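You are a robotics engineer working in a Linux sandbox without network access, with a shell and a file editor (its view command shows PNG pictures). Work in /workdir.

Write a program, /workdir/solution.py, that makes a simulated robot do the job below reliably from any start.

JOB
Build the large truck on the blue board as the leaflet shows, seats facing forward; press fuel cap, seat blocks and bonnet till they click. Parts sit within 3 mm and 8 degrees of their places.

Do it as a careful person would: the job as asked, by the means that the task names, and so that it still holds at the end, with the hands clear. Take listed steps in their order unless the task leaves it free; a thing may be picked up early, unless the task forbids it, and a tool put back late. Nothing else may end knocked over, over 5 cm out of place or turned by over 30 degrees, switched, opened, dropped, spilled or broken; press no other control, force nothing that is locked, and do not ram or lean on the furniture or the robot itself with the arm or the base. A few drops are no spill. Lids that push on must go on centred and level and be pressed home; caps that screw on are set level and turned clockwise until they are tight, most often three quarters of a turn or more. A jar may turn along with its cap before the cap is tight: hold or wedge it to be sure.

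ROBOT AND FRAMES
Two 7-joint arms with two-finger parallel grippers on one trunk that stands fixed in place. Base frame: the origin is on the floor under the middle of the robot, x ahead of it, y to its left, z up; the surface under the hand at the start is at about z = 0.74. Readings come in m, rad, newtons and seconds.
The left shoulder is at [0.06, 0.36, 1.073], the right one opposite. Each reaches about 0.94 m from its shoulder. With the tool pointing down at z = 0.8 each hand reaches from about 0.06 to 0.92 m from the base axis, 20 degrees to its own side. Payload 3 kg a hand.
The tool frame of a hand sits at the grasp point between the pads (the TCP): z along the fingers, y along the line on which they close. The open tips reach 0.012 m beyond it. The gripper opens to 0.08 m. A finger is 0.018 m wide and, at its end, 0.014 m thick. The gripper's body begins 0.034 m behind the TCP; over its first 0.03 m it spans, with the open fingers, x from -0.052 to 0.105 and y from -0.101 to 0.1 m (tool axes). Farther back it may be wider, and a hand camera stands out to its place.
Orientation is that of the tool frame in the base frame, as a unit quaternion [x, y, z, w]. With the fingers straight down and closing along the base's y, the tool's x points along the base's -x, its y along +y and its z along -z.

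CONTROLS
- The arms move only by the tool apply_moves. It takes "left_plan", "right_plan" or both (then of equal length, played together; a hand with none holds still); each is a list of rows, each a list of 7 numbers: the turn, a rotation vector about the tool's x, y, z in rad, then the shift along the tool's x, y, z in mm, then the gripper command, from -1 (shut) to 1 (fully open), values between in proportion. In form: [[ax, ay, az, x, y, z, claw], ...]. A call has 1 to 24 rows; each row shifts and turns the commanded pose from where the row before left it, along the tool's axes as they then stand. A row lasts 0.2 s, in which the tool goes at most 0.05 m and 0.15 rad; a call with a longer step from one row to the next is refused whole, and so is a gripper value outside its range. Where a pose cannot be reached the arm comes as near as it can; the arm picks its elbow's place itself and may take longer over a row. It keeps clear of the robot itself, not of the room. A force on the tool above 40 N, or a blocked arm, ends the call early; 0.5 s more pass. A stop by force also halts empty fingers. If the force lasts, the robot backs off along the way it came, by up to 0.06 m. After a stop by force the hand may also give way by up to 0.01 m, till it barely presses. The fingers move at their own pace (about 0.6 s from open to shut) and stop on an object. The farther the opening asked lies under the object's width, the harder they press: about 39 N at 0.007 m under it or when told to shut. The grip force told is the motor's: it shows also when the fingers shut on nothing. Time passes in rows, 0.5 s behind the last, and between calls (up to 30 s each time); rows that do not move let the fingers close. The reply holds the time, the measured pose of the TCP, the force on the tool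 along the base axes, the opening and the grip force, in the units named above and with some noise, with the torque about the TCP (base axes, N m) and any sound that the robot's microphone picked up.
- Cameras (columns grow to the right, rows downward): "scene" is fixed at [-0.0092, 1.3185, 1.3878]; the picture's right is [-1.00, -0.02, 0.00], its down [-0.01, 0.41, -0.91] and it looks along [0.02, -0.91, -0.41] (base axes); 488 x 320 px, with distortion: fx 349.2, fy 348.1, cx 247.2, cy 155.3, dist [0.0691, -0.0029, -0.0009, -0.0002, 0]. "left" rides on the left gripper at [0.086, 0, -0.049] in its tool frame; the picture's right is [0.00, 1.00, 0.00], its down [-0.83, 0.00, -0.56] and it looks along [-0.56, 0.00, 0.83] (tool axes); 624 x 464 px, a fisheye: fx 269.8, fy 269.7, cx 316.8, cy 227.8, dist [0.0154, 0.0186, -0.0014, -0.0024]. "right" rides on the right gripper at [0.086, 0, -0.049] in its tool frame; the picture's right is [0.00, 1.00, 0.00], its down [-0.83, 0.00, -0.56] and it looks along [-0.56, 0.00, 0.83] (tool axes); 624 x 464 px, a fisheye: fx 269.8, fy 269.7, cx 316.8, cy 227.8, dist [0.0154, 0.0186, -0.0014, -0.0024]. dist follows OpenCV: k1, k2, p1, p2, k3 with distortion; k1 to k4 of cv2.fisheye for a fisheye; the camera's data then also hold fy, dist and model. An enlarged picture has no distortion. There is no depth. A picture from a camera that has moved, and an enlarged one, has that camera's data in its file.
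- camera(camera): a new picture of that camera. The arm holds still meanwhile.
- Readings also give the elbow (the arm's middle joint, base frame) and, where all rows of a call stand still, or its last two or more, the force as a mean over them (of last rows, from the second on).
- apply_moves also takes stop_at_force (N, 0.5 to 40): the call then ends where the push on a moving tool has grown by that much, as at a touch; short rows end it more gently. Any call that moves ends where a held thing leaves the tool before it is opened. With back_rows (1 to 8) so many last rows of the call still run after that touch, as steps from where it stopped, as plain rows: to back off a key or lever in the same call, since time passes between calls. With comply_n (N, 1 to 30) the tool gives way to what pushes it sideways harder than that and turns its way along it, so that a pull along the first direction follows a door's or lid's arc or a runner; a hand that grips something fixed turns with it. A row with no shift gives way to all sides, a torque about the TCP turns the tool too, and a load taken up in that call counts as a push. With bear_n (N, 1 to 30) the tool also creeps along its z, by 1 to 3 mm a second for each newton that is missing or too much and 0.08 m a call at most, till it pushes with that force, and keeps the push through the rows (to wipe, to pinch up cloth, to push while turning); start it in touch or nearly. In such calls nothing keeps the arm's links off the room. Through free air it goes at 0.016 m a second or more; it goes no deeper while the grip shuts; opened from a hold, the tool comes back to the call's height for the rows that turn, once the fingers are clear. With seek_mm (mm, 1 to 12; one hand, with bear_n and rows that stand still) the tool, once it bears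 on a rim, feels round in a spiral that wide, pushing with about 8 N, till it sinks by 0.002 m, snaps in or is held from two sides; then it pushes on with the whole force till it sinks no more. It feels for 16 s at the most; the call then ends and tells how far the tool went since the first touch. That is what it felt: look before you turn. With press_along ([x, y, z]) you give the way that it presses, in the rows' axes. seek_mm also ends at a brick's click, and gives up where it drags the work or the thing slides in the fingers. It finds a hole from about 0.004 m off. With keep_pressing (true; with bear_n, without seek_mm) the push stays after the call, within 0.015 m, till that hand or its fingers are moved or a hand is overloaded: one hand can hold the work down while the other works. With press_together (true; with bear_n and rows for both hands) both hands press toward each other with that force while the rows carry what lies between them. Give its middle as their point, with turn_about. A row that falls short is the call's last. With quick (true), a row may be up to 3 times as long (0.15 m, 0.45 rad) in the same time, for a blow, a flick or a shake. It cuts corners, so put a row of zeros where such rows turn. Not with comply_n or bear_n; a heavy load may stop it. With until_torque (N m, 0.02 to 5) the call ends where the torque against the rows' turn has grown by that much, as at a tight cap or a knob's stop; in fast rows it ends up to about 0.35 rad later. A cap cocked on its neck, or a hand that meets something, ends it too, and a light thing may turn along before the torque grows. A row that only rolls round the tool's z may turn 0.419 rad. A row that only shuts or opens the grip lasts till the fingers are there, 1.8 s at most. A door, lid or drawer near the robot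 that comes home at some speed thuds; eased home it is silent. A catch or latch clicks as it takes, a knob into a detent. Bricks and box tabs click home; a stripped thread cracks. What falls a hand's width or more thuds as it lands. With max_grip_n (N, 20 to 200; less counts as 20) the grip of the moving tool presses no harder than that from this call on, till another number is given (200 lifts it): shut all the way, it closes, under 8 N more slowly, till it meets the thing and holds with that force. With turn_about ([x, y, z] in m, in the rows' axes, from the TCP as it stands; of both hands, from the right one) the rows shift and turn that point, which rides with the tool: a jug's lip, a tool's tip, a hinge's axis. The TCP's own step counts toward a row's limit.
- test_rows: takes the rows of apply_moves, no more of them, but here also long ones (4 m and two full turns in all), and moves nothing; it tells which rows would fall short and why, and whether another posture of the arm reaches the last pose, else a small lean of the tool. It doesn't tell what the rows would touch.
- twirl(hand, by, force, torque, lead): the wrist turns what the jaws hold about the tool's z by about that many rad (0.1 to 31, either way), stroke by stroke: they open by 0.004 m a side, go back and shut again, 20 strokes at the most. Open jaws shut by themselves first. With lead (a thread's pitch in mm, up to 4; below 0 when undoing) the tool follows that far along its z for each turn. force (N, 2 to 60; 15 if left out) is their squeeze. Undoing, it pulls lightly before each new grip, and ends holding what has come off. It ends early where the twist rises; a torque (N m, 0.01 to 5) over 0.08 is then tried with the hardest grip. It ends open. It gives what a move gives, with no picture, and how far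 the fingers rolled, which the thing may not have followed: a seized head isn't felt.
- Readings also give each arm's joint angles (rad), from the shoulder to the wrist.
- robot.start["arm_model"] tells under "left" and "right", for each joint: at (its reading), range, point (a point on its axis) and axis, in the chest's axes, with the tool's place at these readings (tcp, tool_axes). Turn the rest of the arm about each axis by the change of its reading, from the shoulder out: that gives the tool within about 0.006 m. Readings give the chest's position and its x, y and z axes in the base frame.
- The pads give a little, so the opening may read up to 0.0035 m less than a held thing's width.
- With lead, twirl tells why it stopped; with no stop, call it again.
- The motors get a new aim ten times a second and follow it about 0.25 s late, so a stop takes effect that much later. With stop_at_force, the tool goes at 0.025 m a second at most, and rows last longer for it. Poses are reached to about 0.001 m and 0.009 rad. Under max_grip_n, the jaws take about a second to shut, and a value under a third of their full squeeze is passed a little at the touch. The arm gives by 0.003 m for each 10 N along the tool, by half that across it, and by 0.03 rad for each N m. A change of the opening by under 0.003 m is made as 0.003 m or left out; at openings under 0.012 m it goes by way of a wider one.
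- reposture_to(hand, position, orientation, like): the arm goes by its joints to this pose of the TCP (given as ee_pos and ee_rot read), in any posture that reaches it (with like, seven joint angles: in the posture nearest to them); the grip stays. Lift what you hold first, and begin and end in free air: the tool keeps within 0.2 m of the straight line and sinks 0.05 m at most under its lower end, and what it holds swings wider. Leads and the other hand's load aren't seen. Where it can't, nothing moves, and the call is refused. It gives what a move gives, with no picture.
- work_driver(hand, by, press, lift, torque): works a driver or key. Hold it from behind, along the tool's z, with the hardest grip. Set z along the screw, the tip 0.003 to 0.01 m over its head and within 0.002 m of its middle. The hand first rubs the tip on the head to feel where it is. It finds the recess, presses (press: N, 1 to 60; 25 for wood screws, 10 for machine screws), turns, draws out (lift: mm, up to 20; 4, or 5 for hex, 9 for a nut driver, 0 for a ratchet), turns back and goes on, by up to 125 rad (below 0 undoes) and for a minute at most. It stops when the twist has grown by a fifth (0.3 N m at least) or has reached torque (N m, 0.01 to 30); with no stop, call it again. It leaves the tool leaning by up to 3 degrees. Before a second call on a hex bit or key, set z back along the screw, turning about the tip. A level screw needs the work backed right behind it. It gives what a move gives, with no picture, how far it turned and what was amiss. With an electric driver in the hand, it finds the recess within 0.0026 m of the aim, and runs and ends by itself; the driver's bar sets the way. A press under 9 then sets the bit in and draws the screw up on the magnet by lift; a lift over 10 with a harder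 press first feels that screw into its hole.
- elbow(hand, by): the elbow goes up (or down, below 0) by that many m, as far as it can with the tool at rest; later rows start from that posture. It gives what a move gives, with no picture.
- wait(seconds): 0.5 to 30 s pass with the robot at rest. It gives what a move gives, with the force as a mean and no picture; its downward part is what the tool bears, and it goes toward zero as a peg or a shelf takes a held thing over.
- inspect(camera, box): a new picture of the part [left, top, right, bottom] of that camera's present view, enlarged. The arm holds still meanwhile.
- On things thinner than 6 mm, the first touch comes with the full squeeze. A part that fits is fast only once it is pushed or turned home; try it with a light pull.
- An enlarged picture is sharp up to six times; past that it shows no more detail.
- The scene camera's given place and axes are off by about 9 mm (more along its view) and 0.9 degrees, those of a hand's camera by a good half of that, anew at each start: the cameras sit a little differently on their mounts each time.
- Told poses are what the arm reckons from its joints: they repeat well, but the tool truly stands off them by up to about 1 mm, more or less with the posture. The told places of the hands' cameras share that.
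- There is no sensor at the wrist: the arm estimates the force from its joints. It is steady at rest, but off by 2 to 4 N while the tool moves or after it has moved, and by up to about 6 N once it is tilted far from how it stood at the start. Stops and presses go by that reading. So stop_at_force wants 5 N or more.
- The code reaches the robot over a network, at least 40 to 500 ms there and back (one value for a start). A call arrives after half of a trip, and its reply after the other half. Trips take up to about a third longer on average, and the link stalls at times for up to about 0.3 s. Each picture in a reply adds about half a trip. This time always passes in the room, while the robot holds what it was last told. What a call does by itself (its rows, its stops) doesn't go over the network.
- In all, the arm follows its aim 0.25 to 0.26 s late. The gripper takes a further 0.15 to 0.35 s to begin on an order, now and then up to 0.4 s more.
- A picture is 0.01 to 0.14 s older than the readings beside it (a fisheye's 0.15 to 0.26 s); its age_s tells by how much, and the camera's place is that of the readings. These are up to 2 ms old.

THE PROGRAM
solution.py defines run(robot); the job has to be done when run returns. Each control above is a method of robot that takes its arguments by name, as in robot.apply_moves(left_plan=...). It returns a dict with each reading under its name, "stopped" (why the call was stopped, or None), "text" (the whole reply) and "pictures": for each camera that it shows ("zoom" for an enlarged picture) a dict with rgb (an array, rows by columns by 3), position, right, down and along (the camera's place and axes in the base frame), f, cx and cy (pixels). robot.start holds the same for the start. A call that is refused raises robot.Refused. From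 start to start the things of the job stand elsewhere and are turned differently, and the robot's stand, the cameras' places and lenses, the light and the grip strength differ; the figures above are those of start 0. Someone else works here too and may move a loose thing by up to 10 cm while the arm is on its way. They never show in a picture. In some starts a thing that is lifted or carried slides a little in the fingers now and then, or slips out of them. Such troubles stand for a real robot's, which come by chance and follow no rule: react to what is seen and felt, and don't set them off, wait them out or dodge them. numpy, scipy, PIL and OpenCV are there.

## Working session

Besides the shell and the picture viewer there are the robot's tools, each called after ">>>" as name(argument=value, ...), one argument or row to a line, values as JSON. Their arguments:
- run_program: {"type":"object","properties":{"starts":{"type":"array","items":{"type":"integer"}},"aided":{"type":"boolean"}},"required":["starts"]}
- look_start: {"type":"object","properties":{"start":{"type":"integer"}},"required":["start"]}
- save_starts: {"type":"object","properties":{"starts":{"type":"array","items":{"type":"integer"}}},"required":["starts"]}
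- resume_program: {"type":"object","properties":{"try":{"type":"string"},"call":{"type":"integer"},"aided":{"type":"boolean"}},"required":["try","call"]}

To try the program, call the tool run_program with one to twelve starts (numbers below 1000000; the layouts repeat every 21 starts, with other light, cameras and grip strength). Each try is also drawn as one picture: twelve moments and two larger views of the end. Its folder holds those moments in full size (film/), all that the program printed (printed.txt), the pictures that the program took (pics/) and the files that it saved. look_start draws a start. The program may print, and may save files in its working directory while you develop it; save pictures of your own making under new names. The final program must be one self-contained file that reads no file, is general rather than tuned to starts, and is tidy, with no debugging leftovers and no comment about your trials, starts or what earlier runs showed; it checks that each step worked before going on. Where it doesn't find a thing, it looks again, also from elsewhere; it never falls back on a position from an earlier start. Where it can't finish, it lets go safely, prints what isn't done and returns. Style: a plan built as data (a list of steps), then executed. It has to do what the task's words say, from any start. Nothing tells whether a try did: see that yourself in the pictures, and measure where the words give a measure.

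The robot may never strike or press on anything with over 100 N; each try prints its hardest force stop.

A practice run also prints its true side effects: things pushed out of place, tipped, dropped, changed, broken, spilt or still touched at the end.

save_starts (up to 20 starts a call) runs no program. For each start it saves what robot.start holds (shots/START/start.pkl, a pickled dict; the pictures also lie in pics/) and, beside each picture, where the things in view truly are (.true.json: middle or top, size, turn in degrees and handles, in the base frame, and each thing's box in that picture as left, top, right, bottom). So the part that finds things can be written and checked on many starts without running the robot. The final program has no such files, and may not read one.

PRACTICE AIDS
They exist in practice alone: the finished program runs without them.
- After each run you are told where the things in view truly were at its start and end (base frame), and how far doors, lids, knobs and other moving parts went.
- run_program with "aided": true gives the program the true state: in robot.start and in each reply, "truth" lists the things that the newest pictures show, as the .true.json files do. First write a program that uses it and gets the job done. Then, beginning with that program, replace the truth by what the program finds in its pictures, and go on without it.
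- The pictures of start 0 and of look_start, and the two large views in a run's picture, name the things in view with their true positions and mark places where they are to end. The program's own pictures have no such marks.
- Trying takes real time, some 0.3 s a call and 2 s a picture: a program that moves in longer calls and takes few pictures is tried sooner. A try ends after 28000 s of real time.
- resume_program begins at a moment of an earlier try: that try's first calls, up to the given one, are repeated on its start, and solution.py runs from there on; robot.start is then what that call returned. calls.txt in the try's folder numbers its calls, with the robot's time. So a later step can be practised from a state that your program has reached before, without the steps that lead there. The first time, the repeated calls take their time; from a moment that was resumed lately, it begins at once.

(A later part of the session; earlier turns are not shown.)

View /tmp/a.png

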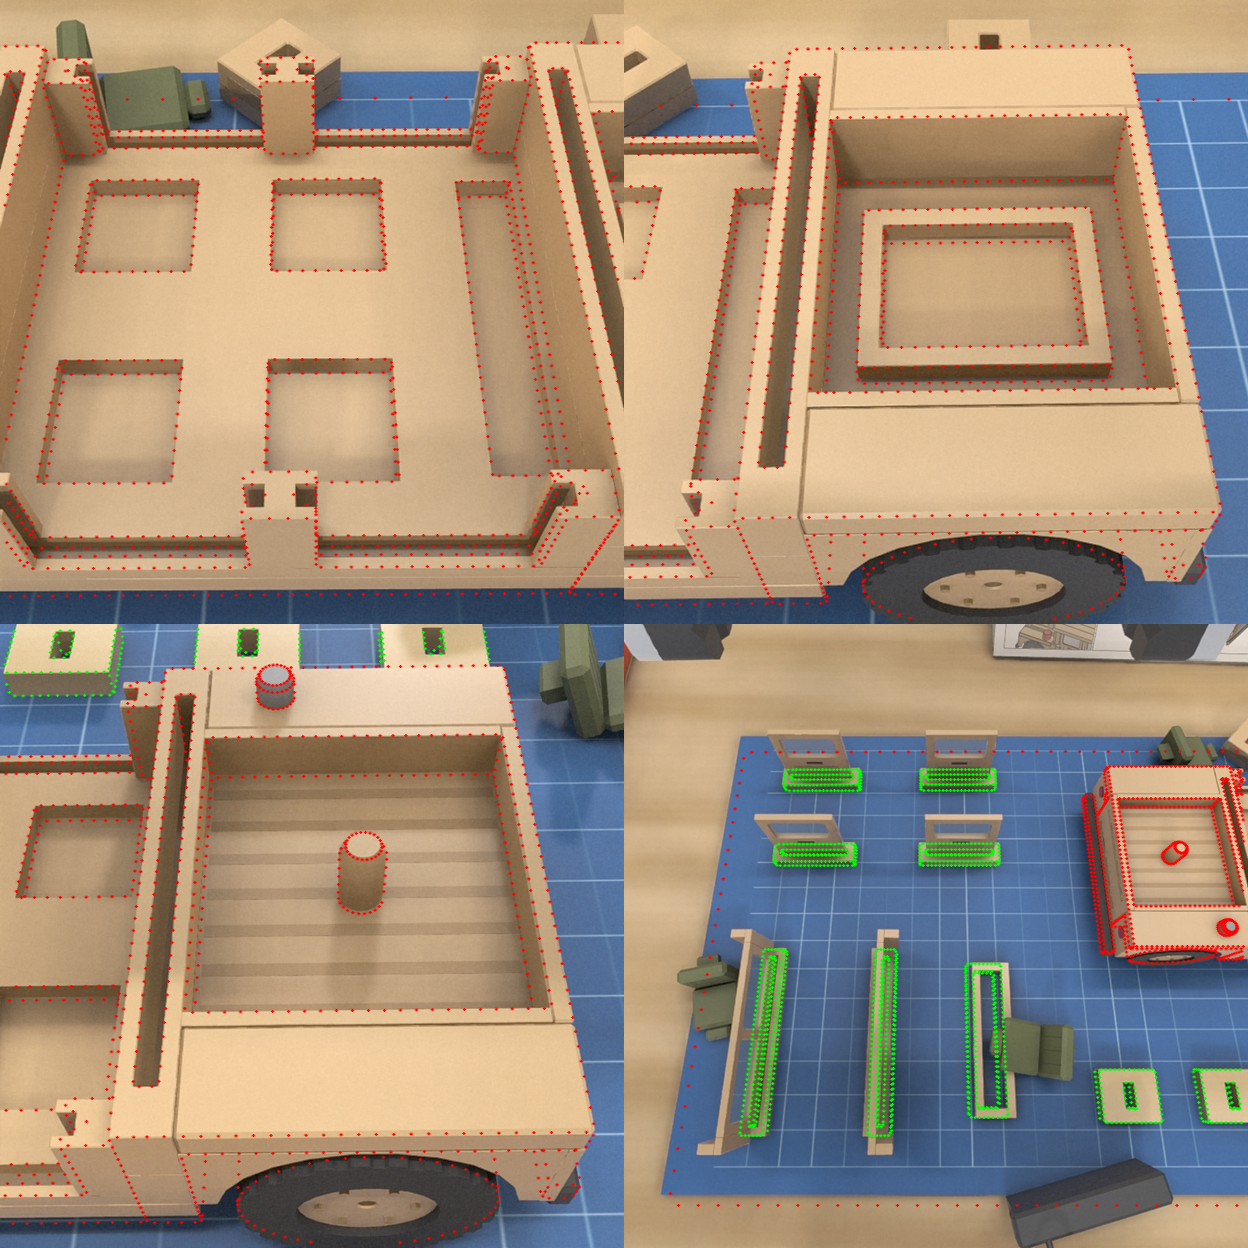

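```bash
cd /workdir; ls -la . dev src runs shots; wc -l src/*.py dev/*.py
```

```text
.:
total 44
drwxr-xr-x  8 agent agent 4096 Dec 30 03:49 .
drwxr-xr-x 22 root  root  4096 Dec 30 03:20 ..
drwxr-xr-x  2 agent agent 4096 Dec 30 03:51 dev
drwxr-xr-x  2 agent agent 4096 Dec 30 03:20 pics
drwxr-xr-x 16 agent agent 4096 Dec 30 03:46 runs
drwxr-xr-x 12 agent agent 4096 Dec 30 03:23 shots
-rw-r--r--  1 agent agent 5066 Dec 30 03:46 solution.py
drwxr-xr-x  2 agent agent 4096 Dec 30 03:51 src
drwxr-xr-x  3 agent agent 4096 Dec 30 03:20 start0

dev:
total 68
drwxr-xr-x 2 agent agent 4096 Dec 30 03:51 .
drwxr-xr-x 8 agent agent 4096 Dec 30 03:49 ..
-rw-r--r-- 1 agent agent 3202 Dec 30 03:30 base.py
-rw-r--r-- 1 agent agent 2759 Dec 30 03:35 cal0.py
-rw-r--r-- 1 agent agent 2520 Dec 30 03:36 cal1.py
-rw-r--r-- 1 agent agent  799 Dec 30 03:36 cal2.py
-rw-r--r-- 1 agent agent 2831 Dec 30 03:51 lib.py
-rw-r--r-- 1 agent agent 1073 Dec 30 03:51 m0.py
-rw-r--r-- 1 agent agent 1052 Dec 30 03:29 ortho.py
-rw-r--r-- 1 agent agent  942 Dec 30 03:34 sheet.py
-rw-r--r-- 1 agent agent 3418 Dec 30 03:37 tri.py
-rw-r--r-- 1 agent agent 3846 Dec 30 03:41 tri2.py
-rw-r--r-- 1 agent agent 2192 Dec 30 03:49 tri3.py
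-rw-r--r-- 1 agent agent  598 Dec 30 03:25 v.py
-rw-r--r-- 1 agent agent  176 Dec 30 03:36 x0.npy
-rw-r--r-- 1 agent agent  208 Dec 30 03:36 x1.npy
-rw-r--r-- 1 agent agent  208 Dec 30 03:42 x1l.npy

runs:
total 64
drwxr-xr-x 16 agent agent 4096 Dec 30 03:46 .
drwxr-xr-x  8 agent agent 4096 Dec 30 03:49 ..
drwxr-xr-x  3 agent agent 4096 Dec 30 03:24 002_start1
drwxr-xr-x  4 agent agent 4096 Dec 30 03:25 003_start0
drwxr-xr-x  4 agent agent 4096 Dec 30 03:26 004_start0
drwxr-xr-x  4 agent agent 4096 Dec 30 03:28 005_start1
drwxr-xr-x  4 agent agent 4096 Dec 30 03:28 005_start2
drwxr-xr-x  4 agent agent 4096 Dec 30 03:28 005_start3
drwxr-xr-x  4 agent agent 4096 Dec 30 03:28 005_start5
drwxr-xr-x  4 agent agent 4096 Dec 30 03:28 005_start6
drwxr-xr-x  4 agent agent 4096 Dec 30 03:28 005_start7
drwxr-xr-x  4 agent agent 4096 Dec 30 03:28 005_start8
drwxr-xr-x  4 agent agent 4096 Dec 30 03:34 006_start0
drwxr-xr-x  4 agent agent 4096 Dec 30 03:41 007_start0
drwxr-xr-x  4 agent agent 4096 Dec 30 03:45 008_start0
drwxr-xr-x  4 agent agent 4096 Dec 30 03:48 009_start0

shots:
total 48
drwxr-xr-x 12 agent agent 4096 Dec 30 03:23 .
drwxr-xr-x  8 agent agent 4096 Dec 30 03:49 ..
drwxr-xr-x  3 agent agent 4096 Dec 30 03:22 0
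drwxr-xr-x  3 agent agent 4096 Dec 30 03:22 1
drwxr-xr-x  3 agent agent 4096 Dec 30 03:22 2
drwxr-xr-x  3 agent agent 4096 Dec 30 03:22 3
drwxr-xr-x  3 agent agent 4096 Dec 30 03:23 4
drwxr-xr-x  3 agent agent 4096 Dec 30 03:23 5
drwxr-xr-x  3 agent agent 4096 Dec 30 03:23 6
drwxr-xr-x  3 agent agent 4096 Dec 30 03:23 7
drwxr-xr-x  3 agent agent 4096 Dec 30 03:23 8
drwxr-xr-x  3 agent agent 4096 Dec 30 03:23 9

src:
total 40
drwxr-xr-x 2 agent agent 4096 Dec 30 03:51 .
drwxr-xr-x 8 agent agent 4096 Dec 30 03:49 ..
-rw-r--r-- 1 agent agent 9640 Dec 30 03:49 a_geometry.py
-rw-r--r-- 1 agent agent 5049 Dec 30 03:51 b_models.py
-rw-r--r-- 1 agent agent 9294 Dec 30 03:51 c_vision.py
  224 src/a_geometry.py
   94 src/b_models.py
  189 src/c_vision.py
   75 dev/base.py
   55 dev/cal0.py
   52 dev/cal1.py
   19 dev/cal2.py
   44 dev/lib.py
   13 dev/m0.py
   21 dev/ortho.py
   16 dev/sheet.py
   73 dev/tri.py
   50 dev/tri2.py
   29 dev/tri3.py
   12 dev/v.py
  966 total
```

```bash
cd /workdir; cat src/a_geometry.py src/b_models.py src/c_vision.py
```

```text
"""Builds the large truck with two arms and their hand cameras.

Every part has a solid model that is fitted to the edges in the pictures. Grasps are chosen
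against a height map of the scene, parts that lie the wrong way up are passed from hand to hand,
and every part is lined up over its place by sight, lowered by feel and checked by sight.
"""
import itertools
from dataclasses import dataclass, field

import cv2
import numpy as np
from scipy.spatial import ConvexHull
from scipy.spatial.transform import Rotation

MM = 0.001
UP = np.array([0.0, 0.0, 1.0])
HANDS = ("left", "right")


# ---------------------------------------------------------------- poses

def frame(position=(0, 0, 0), rotation=None):
    pose = np.eye(4)
    pose[:3, 3] = position
    if rotation is not None:
        pose[:3, :3] = rotation
    return pose


def at(x=0.0, y=0.0, z=0.0, yaw=0.0, pitch=0.0, roll=0.0):
    """A pose given in millimetres and degrees."""
    turn = Rotation.from_euler("ZYX", [yaw, pitch, roll], degrees=True)
    return frame(np.array([x, y, z]) * MM, turn.as_matrix())


def inverse(pose):
    result = np.zeros_like(pose)
    result[..., :3, :3] = np.swapaxes(pose[..., :3, :3], -1, -2)
    result[..., :3, 3] = -np.einsum("...ji,...j->...i", pose[..., :3, :3], pose[..., :3, 3])
    result[..., 3, 3] = 1.0
    return result


def moved(pose, points):
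    return points @ np.swapaxes(pose[..., :3, :3], -1, -2) + (
        pose[:3, 3] if pose.ndim == 2 else pose[..., None, :3, 3])


def shifted(pose, offset):
    result = pose.copy()
    result[..., :3, 3] += offset
    return result


def nudge(step, about):
    """The motion that turns by step[3:] about a point and then shifts by step[:3]."""
    rotation = cv2.Rodrigues(np.asarray(step[3:], float))[0]
    return frame(about - rotation @ about + step[:3], rotation)


def turn_vector(rotation):
    return Rotation.from_matrix(rotation).as_rotvec()


def difference(pose, reference):
    """The shift and turn, in outer axes, that bring the reference to the pose."""
    return np.r_[pose[:3, 3] - reference[:3, 3], turn_vector(pose[:3, :3] @ reference[:3, :3].T)]


def norm(vectors):
    return np.linalg.norm(vectors, axis=-1)


def unit(vectors):
    return vectors / np.maximum(norm(vectors), 1e-12)[..., None]


# ---------------------------------------------------------------- solid models

class Solid:
    """A convex body, given by its corners in millimetres."""

    def __init__(self, corners, pose=None):
        self.corners = np.asarray(corners, float) * MM
        if pose is not None:
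            self.corners = moved(pose, self.corners)
        planes = []
        for plane in ConvexHull(self.corners).equations:
            if not any(np.abs(plane - known).max() < 1e-5 for known in planes):
                planes.append(plane)
        self.planes = np.array(planes)

    def heights(self, points):
        """How far the points lie above the plane of each face."""
        return points @ self.planes[:, :3].T + self.planes[:, 3]

    def edges(self):
        on_face = np.abs(self.heights(self.corners)) < 1e-7
        shared = on_face.T.astype(int) @ on_face
        for i, j in zip(*np.nonzero(np.triu(shared >= 2, 1))):
            ends = self.corners[on_face[:, i] & on_face[:, j]]
            along = ends @ np.cross(self.planes[i, :3], self.planes[j, :3])
            yield ends[along.argmin()], ends[along.argmax()], self.planes[i, :3], self.planes[j, :3]

    def skin(self, spacing):
        """Points spread over the faces, with the normals there."""
        for plane, height in zip(self.planes, self.heights(self.corners).T):
            face = self.corners[np.abs(height) < 1e-7]
            middle = face.mean(0)
            first = unit(np.cross(plane[:3], np.eye(3)[np.abs(plane[:3]).argmin()]))
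            axes = np.array([first, np.cross(plane[:3], first)])
            reach = np.floor(np.abs((face - middle) @ axes.T).max(0) / spacing)
            grid = np.meshgrid(*[np.arange(-n, n + 1) * spacing for n in reach])
            points = middle + np.stack(grid, -1).reshape(-1, 2) @ axes
            points = points[self.heights(points).max(1) < 1e-7]
            yield np.hstack([points, np.tile(plane[:3], (len(points), 1))])


def span(extent):
    """An interval, given by its ends or by its half width."""
    return (-extent, extent) if np.isscalar(extent) else tuple(sorted(extent))


def box(x, y, z, bevel=0.0, pose=None):
    spans = np.array([span(x), span(y), span(z)], float)
    corners = np.array(list(itertools.product(*spans)))
    inward = np.sign(spans.mean(1) - corners) * bevel
    return Solid(np.vstack([corners + inward * (1 - axis) for axis in np.eye(3)]), pose)


def layers(*levels, pose=None):
    """The hull of level rectangles, each given as (x extent, y extent, z)."""
    return Solid([(a, b, z) for x, y, z in levels for a in span(x) for b in span(y)], pose)


def lathe(*rings, pose=None, sides=24):
    """The hull of level circles, each given as (radius, z)."""
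    angles = np.arange(sides) * 2 * np.pi / sides
    return Solid([(r * np.cos(a), r * np.sin(a), z) for r, z in rings for a in angles], pose)


def pierced(x, y, z, holes, pose=None):
    """A box with upright rectangular holes right through it, as a list of boxes."""
    holes = [(span(a), span(b)) for a, b in holes]
    cuts = sorted({*span(x), *(end for hole, _ in holes for end in hole)})
    pieces = []
    for strip in zip(cuts, cuts[1:]):
        gaps = [end for a, b in holes if a[0] < np.mean(strip) < a[1] for end in b]
        ends = sorted([*span(y), *gaps])
        pieces += [box(strip, side, z, pose=pose) for side in zip(ends[::2], ends[1::2])]
    return pieces


def outline(corners, normal, closed=True):
    """Edges that are drawn on a face; corners in millimetres."""
    corners, normal = np.asarray(corners, float) * MM, np.asarray(normal, float)
    ends = np.roll(corners, -1, 0)
    return [(a, b, normal, normal) for a, b in list(zip(corners, ends))[:None if closed else -1]]


def circle(radius, z, up=1):
    angles = np.arange(24) * np.pi / 12
    return outline([(radius * np.cos(a), radius * np.sin(a), z) for a in angles], (0, 0, up))


class Shape:
    """A union of solids, with sample points on its edges and on its faces."""

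    def __init__(self, solids, marks=(), spacing=2.0):
        self.solids = solids
        self.planes = np.vstack([solid.planes for solid in solids])
        self.starts = np.cumsum([0] + [len(solid.planes) for solid in solids[:-1]])
        self.corners = np.vstack([solid.corners for solid in solids])
        self.low, self.high = self.corners.min(0), self.corners.max(0)
        self.centre = (self.low + self.high) / 2
        self.radius = norm(self.corners - self.centre).max()
        samples = self.sample([e for solid in solids for e in solid.edges()], spacing * MM)
        samples = samples[self.is_crease(samples)]
        if marks:
            samples = np.vstack([samples, self.sample(marks, spacing * MM)])
        self.points, self.tangents, self.side_a, self.side_b = np.split(samples, 4, axis=1)
        bend = (self.side_a * self.side_b).sum(1)
        self.rounded = (bend > 0.9) & (bend < 0.9999)
        skin = np.vstack([face for solid in solids for face in solid.skin(1.5 * spacing * MM)])
        skin = skin[self.distance(skin[:, :3] + 0.2 * MM * skin[:, 3:]) > 0]
        self.skin, self.skin_normals = skin[:, :3], skin[:, 3:]

    @staticmethod
    def sample(edges, spacing):
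        rows = []
        for start, end, side_a, side_b in edges:
            count = max(1, round(norm(end - start) / spacing))
            rows += [np.r_[start + (end - start) * (k + 0.5) / count, unit(end - start), side_a, side_b]
                     for k in range(count)]
        return np.array(rows)

    def is_crease(self, samples):
        """Tells true edges of the union from seams and from edges that lie inside it."""
        point, _, side_a, side_b = np.split(samples, 4, axis=1)
        cosine = (side_a * side_b).sum(1, keepdims=True)
        beyond_a, beyond_b = unit(side_a - cosine * side_b), unit(side_b - cosine * side_a)
        probes = (beyond_a - 0.1 * side_b, beyond_b - 0.1 * side_a, side_a + side_b)
        a, b, outside = (self.distance(point + 0.05 * MM * probe) < 0 for probe in probes)
        return np.where(outside, a ^ b, ~a & ~b)

    def distance(self, points):
        """Roughly how far the points lie outside the shape; negative inside it."""
        heights = points @ self.planes[:, :3].T + self.planes[:, 3]
        return np.maximum.reduceat(heights, self.starts, axis=-1).min(-1)

    def hides(self, points, eye, margin):
        """Whether the shape, grown by a margin, stands between the points and the eye."""
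        sight = eye - points
        nearest = np.clip(((self.centre - points) * sight).sum(1) / (sight * sight).sum(1), 0, 1)
        hidden = norm(points + nearest[:, None] * sight - self.centre) < self.radius + abs(margin)
        if hidden.any():
            planes = self.planes.astype(np.float32)
            near = points[hidden].astype(np.float32) @ planes[:, :3].T + (planes[:, 3] - margin)
            fall = near - (planes[:, :3] @ eye.astype(np.float32) + (planes[:, 3] - margin))
            crossing = near / np.where(np.abs(fall) < 1e-9, np.float32(1e-9), fall)
            enters = np.maximum.reduceat(np.where(fall > -1e-9, crossing, 0), self.starts, axis=1)
            leaves = np.minimum.reduceat(np.where(fall > -1e-9, 1, crossing), self.starts, axis=1)
            hidden[hidden] = (np.maximum(enters, 0) < np.minimum(leaves, 1)).any(1)
        return hidden


# ---------------------------------------------------------------- the kit
# Sizes are in millimetres. The truck's frame lies on the board under the truck's middle,
# with x toward its front and y to its left.

SIDES = (1, -1)
POCKETS = [(x, y) for x in (-38.0, 10.0) for y in (28.0, -28.0)]
DOORWAYS = [(x, y) for y in (57.0, -57.0) for x in (-29.0, 29.0)]
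DOOR_STANDS = [(x, y) for x in (-245.0, -355.0) for y in (20.0, 85.0)]
SEAT_STANDS = [(x, -145.0) for x in (-140.0, -75.0, -10.0, 55.0)]
TABLE_LEVEL = -5.0


def around(centre, half):
    return centre - half, centre + half


def truck_shape():
    pockets = [(around(x, 14.2), around(y, 15.2)) for x, y in POCKETS] + [((44, 58), 42)]
    solids = [box(60.5, 61.5, (20, 31)), *pierced(60.5, 55, (31, 37), pockets),
              box((72, 144.5), 40.5, (25, 44)), *pierced((72, 144.5), 40.5, (44, 66), [((72, 141), 37)]),
              *pierced((79, 133), 22, (44, 50.5), [((84, 128), 17)]),
              box((-144.5, -72), 40.5, (25, 53)), *pierced((-144.5, -72), 40.5, (53, 66), [((-141, -72), 37)]),
              lathe((5, 53), (5, 67), (3.8, 70), pose=at(-107)), lathe((4.5, 66), (4.5, 71), (3.7, 72.5), pose=at(-88, -51))]
    for end in SIDES:
        solids += pierced((60.5 * end, 72 * end), 61.7, (31, 66), [((63.8 * end, 68.4 * end), 52.2)])
        solids += [box((60.5 * end, 72 * end), 61.7, (20, 31)), box((144.5 * end, 151 * end), 58, (22, 30))]
        for side in SIDES:
            solids += [box((72 * end, 144.5 * end), (40.5 * side, 61.7 * side), (58, 66)),
                       lathe((27, -10), (27, 10), pose=at(107 * end, 51 * side, 27, roll=90)),
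                       box((55.4 * end, 60.5 * end), (55 * side, 59 * side), (31, 62))]
            solids += [box((51.2 * end, 60.5 * end), (a * side, b * side), (37, 62)) for a, b in ((52.5, 55), (59, 61.5))]
    for side in SIDES:
        solids += [box(60.5, (59 * side, 61.5 * side), (31, 37)), box(2.6, (55 * side, 59 * side), (31, 62))]
        solids += [box(6.6, (a * side, b * side), (37, 62)) for a, b in ((52.5, 55), (59, 61.5))]
    return Shape(solids, spacing=3.0)


def stands_shape():
    solids = []
    for x, y in SEAT_STANDS:
        solids += pierced(18, 15, (0, 10), [(3.4, 7.4)], at(x, y))
    for x, y in DOOR_STANDS:
        solids += pierced(30, 7, (0, 10), [(25.6, 2.2)], at(x, y))
    for x in (-298.0, -377.0):
        solids += pierced(7, 57, (0, 10), [(2.4, 52.2)], at(x, -110))
    solids += pierced(12, 47, (0, 10), [(7.2, 42.2)], at(-230, -110))
    return Shape(solids, spacing=3.0)


BOARD_X, BOARD_Y = (-425.0, 420.0), (-205.0, 115.0)
TRUCK = truck_shape()
STANDS = stands_shape()
BOARD = Shape([box(BOARD_X, BOARD_Y, (TABLE_LEVEL, 0))], spacing=12.0)


def panel_shape(facing, windows):
    """A panel whose wings point along x times facing."""
    solids = [box(1.75, 52, (0, 58))]
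    for side in SIDES:
        solids += [box(1.75, (52 * side, 60 * side), (16, 58)),
                   box((1.75 * facing, 11 * facing), (55 * side, 60 * side), (16, 58))]
    marks = [edge for side in SIDES for y, z in windows for edge in window(1.75 * side, y, z, side)]
    return Shape(solids, marks)


def window(x, y, z, side, swap=False):
    """The straight parts of a rounded window frame on an upright face."""
    (y0, y1), (z0, z1) = span(y), span(z)
    lines = [[(x, y0 + 4, level), (x, y1 - 4, level)] for level in (z0, z1)]
    lines += [[(x, edge, z0 + 4), (x, edge, z1 - 4)] for edge in (y0, y1)]
    order = [1, 0, 2] if swap else [0, 1, 2]
    return [edge for line in lines
            for edge in outline(np.array(line)[:, order], np.array([side, 0, 0])[order], closed=False)]


SHAPES = {
    "fuel cap": Shape([lathe((8.5, 0), (8.5, 12.8), (7.3, 14))], spacing=1.5),
    "seat block": Shape([box(13.9, 14.9, (0, 8)), *pierced(13.9, 14.9, (8, 18), [(3.3, 7.3)])], spacing=1.5),
    "dashboard": Shape([box(6.5, 41.5, (0, 27)), box((-8, 7), 44, (27, 43), bevel=2),
                        lathe((11, -1), (11, 1), pose=at(-15.5, 28, 43, pitch=-65))]),
    "seat": Shape([box(15, 16, (0, 8), bevel=2), box((-15, -8), 16, (8, 38), bevel=2),
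                   box((-14.5, -8.5), 8, (38, 46), bevel=1.6), layers((3, 7, 0), (3, 7, -6.5), (2, 6, -8))], spacing=1.5),
    "engine": Shape([box(22, 17, (0, 12)), lathe((7.5, 12), (7.5, 18.5))]
                    + [box(20, (8 * side, 15 * side), (12, 18), bevel=1.5) for side in SIDES]),
    "bonnet": Shape([box(33.5, 36, (0, 6)), layers((35, 44, 6), (35, 44, 7.5), (32, 41, 9)),
                     box(20, 15, (8, 20), bevel=1.5)]),
    "back panel": panel_shape(1, [(20, (35, 49))]),
    "windscreen": panel_shape(-1, [((3, 47), (24, 52)), ((-47, -3), (24, 52))]),
    "door": Shape([box(25, 1.6, (0, 72))], [edge for side in SIDES for edge in window(1.6 * side, 19, (41, 65), side, swap=True)]),
    "roof": Shape([box(62, 52, (0, 4)), layers((72, 64, 4), (72, 64, 8), (69, 61, 10)), lathe((19, 10), (19, 22))], spacing=3.0),
    "spare tyre": Shape([lathe((26, 0), (26, 20))], circle(14, 20) + circle(14, 0, -1)),
}


# ---------------------------------------------------------------- pictures and model fitting

class View:
    """An enlarged picture, with the pose of the camera that took it."""

    def __init__(self, picture, pose):
        self.pose = pose
        self.focal = picture["f"]
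        self.middle = np.array([picture["cx"], picture["cy"]])
        self.size = np.array(picture["rgb"].shape[1::-1])
        self.image = cv2.GaussianBlur(np.log(picture["rgb"].astype(np.float32) + 10), (0, 0), 0.9)
        self.noise = max(0.004, 3 * float(np.median(norm(self.image[:, 2:] - self.image[:, :-2]))) / 2)
        self.blockers = []

    @property
    def eye(self):
        return self.pose[:3, 3]

    def project(self, points):
        """Pixel positions and depths."""
        local = (points - self.eye) @ self.pose[:3, :3]
        depth = np.maximum(local[..., 2], 1e-3)
        return self.middle + self.focal * local[..., :2] / depth[..., None], depth

    def rays(self, pixels):
        flat = (pixels - self.middle) / self.focal
        return unit(np.concatenate([flat, np.ones_like(flat[..., :1])], -1) @ self.pose[:3, :3].T)

    def holds(self, pixels, border=4):
        return ((pixels > border) & (pixels < self.size - 1 - border)).all(-1)

    def read(self, pixels, image=None):
        """The values of an image at a table of pixel positions."""
        return cv2.remap(self.image if image is None else image, pixels.astype(np.float32), None,
                         cv2.INTER_LINEAR, borderMode=cv2.BORDER_REPLICATE)

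    def sees(self, points, obstacles, margin=0.4 * MM):
        """Which points are in the picture and are not behind any of the (shape, pose) pairs."""
        seen = self.holds(self.project(points)[0])
        for shape, pose in [*obstacles, *self.blockers]:
            if seen.any():
                back = inverse(pose)
                near = moved(back, points[seen] + 1.5 * MM * unit(self.eye - points[seen]))
                seen[seen] = ~shape.hides(near, moved(back, self.eye), margin)
        return seen


def visible_edges(view, shape, pose, obstacles):
    """The numbers of the edge samples of a shape that show in a view."""
    eye = moved(inverse(pose), view.eye)
    sight = unit(eye - shape.points)
    facing_a, facing_b = (sight * shape.side_a).sum(1), (sight * shape.side_b).sum(1)
    shows = np.where(shape.rounded, facing_a * facing_b <= 0, np.maximum(facing_a, facing_b) > 0.03)
    shows &= np.abs((sight * shape.tangents).sum(1)) < 0.95
    shows &= view.holds(view.project(moved(pose, shape.points))[0])
    index = np.flatnonzero(shows)
    index = index[~shape.hides(shape.points[index] + 0.3 * MM * sight[index], eye, -0.03 * MM)]
    return index[view.sees(moved(pose, shape.points[index]), obstacles)]


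class Matches:
    """Candidate picture edges across the projected model edges, for one view."""

    def __init__(self, view, points, tangents, reach, lines=False):
        self.view = view
        self.pixels, depth = view.project(points)
        along = unit(view.project(points + MM * tangents)[0] - self.pixels)
        self.normals = along[:, ::-1] * [-1, 1]
        self.scale = view.focal / depth
        half = int(np.ceil(max(2.0, reach * np.median(self.scale)))) + 3
        steps = np.arange(-half, half + 1.0)
        across = self.pixels[:, None] + self.normals[:, None] * steps[:, None]
        before, middle, after = (view.read(across + k * along[:, None]) for k in (-1.5, 0, 1.5))
        profile = (before + middle + after) / 3
        if lines:
            red = profile[..., 0]
            strength = (red[:, 2:-2] - np.maximum(red[:, :-4], red[:, 4:])) / 2
            strength = np.pad(strength * (profile[..., 2] > red + 0.1).all(1, keepdims=True), ((0, 0), (1, 1)))
        else:
            strength = norm(profile[:, 2:] - profile[:, :-2]) / 2 - norm(after - before)[:, 1:-1] / 3
        low, peak, high = strength[:, :-2], strength[:, 1:-1], strength[:, 2:]
        is_peak = (peak > low) & (peak >= high) & (peak > 0.7 * view.noise)
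        self.offsets = steps[2:-2] + np.where(is_peak, 0.5 * (high - low) / np.maximum(2 * peak - low - high, 1e-9), 0)
        self.support = np.where(is_peak, np.abs(peak) / (np.abs(peak) + 2 * view.noise), 0)

    def choose(self, points, width):
        """For moved points: the gap to the likeliest edge in metres, its support, and the slope."""
        pixels, depth = self.view.project(points)
        gaps = (self.offsets - ((pixels - self.pixels) * self.normals).sum(1)[:, None]) / self.scale[:, None]
        width = np.maximum(width, 0.7 / self.scale)[:, None]
        merit = self.support * np.exp(-0.5 * (gaps / width) ** 2)
        best = np.arange(len(points)), merit.argmax(1)
        flat = (pixels - self.view.middle) / self.view.focal
        slope = np.c_[self.normals, -(flat * self.normals).sum(1)] @ self.view.pose[:3, :3].T
        return gaps[best], merit[best], slope


@dataclass
class Fit:
    pose: np.ndarray
    score: float
    count: int
    information: np.ndarray = None


def fit(views, shape, pose, obstacles=(), reach=3 * MM, slack=(0.01, 0.3), rest=None):
    """Moves a shape until its edges lie on those in the views.

    slack is the expected error of the pose as (metres, radians), or a matrix that weighs a step
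    from it; rest, if given, returns further (row, gap) pairs that tie a pose down.
    """
    prior = np.diag(np.repeat(slack, 3) ** -2.0) if np.ndim(slack) == 1 else slack
    start, information, merits = pose, prior, np.zeros(1)
    widths = [reach / 2]
    while widths[-1] > 0.3 * MM:
        widths.append(max(0.3 * MM, widths[-1] / 2))
    for width in widths:
        found = []
        for view in views:
            index = visible_edges(view, shape, pose, obstacles)
            if len(index):
                tangents = shape.tangents[index] @ pose[:3, :3].T
                found.append((index, Matches(view, moved(pose, shape.points[index]), tangents, 2.5 * width)))
        if not found:
            return Fit(pose, 0.0, 0, prior)
        for _ in range(4):
            centre = moved(pose, shape.centre)
            away = np.r_[centre - moved(start, shape.centre), difference(pose, start)[3:]]
            information, pull, merits = prior.copy(), -prior @ away, []
            for index, matches in found:
                points = moved(pose, shape.points[index])
                gaps, merit, slope = matches.choose(points, width)
                rows = np.hstack([slope, np.cross(points - centre, slope)])
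                weighted = rows.T * merit / (3 * width) ** 2
                information += weighted @ rows
                pull += weighted @ gaps
                merits.append(merit)
            pose = nudge(np.linalg.solve(information, pull), centre) @ pose
        merits = np.concatenate(merits)
    return Fit(pose, float(merits.mean()), len(merits), information)


def grid_lines():
    """Sample points and directions of the lines that are printed on the board."""
    xs, ys = np.arange(-380, 381, 20.0), np.arange(-185, 96, 20.0)
    rows = [(x + 10, y, 0, 1, 0, 0) for x in xs for y in ys] + [(x, y + 10, 0, 0, 1, 0) for x in xs for y in ys]
    return np.array(rows)[:, :3] * MM, np.array(rows)[:, 3:]


GRID_POINTS, GRID_TANGENTS = grid_lines()
FIXTURES = (TRUCK, STANDS, BOARD)


def landmarks(view, site, obstacles, reach):
    """Matches for the fixed things at the site: a list of (points in the site's frame, matches)."""
    found = []
    for shape in FIXTURES:
        others = [(other, site) for other in (TRUCK, STANDS) if other is not shape]
        index = visible_edges(view, shape, site, [*others, *obstacles])
        found.append((shape.points[index], shape.tangents[index], False))
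    shows = view.sees(moved(site, GRID_POINTS), [(TRUCK, site), (STANDS, site), *obstacles], 2 * MM)
    found.append((GRID_POINTS[shows], GRID_TANGENTS[shows], True))
    return [(points, Matches(view, moved(site, points), tangents @ site[:3, :3].T, reach, lines))
            for points, tangents, lines in found if len(points)]


def register(view, site, obstacles=(), reach=2 * MM, slack=(0.001, 0.003), about=None):
    """Corrects the pose of a view by the fixed things in it; returns the share that matched."""
    prior = np.diag(np.repeat(slack, 3) ** -2.0)
    about = view.eye.copy() if about is None else about
    total, merits = np.zeros(6), [np.zeros(1)]
    for width in (reach / 2, max(reach / 4, 0.3 * MM), 0.3 * MM):
        found, seen = landmarks(view, site, obstacles, 2.5 * width), site
        for _ in range(4):
            information, pull, merits = prior.copy(), -prior @ total, [np.zeros(1)]
            for points, matches in found:
                points = moved(seen, points)
                gaps, merit, slope = matches.choose(points, width)
                rows = np.hstack([slope, np.cross(points - about, slope)])
                weighted = rows.T * merit / (3 * width) ** 2
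                information += weighted @ rows
                pull += weighted @ gaps
                merits.append(merit)
            step = np.linalg.solve(information, pull)
            seen, total = nudge(step, about) @ seen, total + step
        view.pose = site @ inverse(seen) @ view.pose
    return float(np.concatenate(merits).mean())
```

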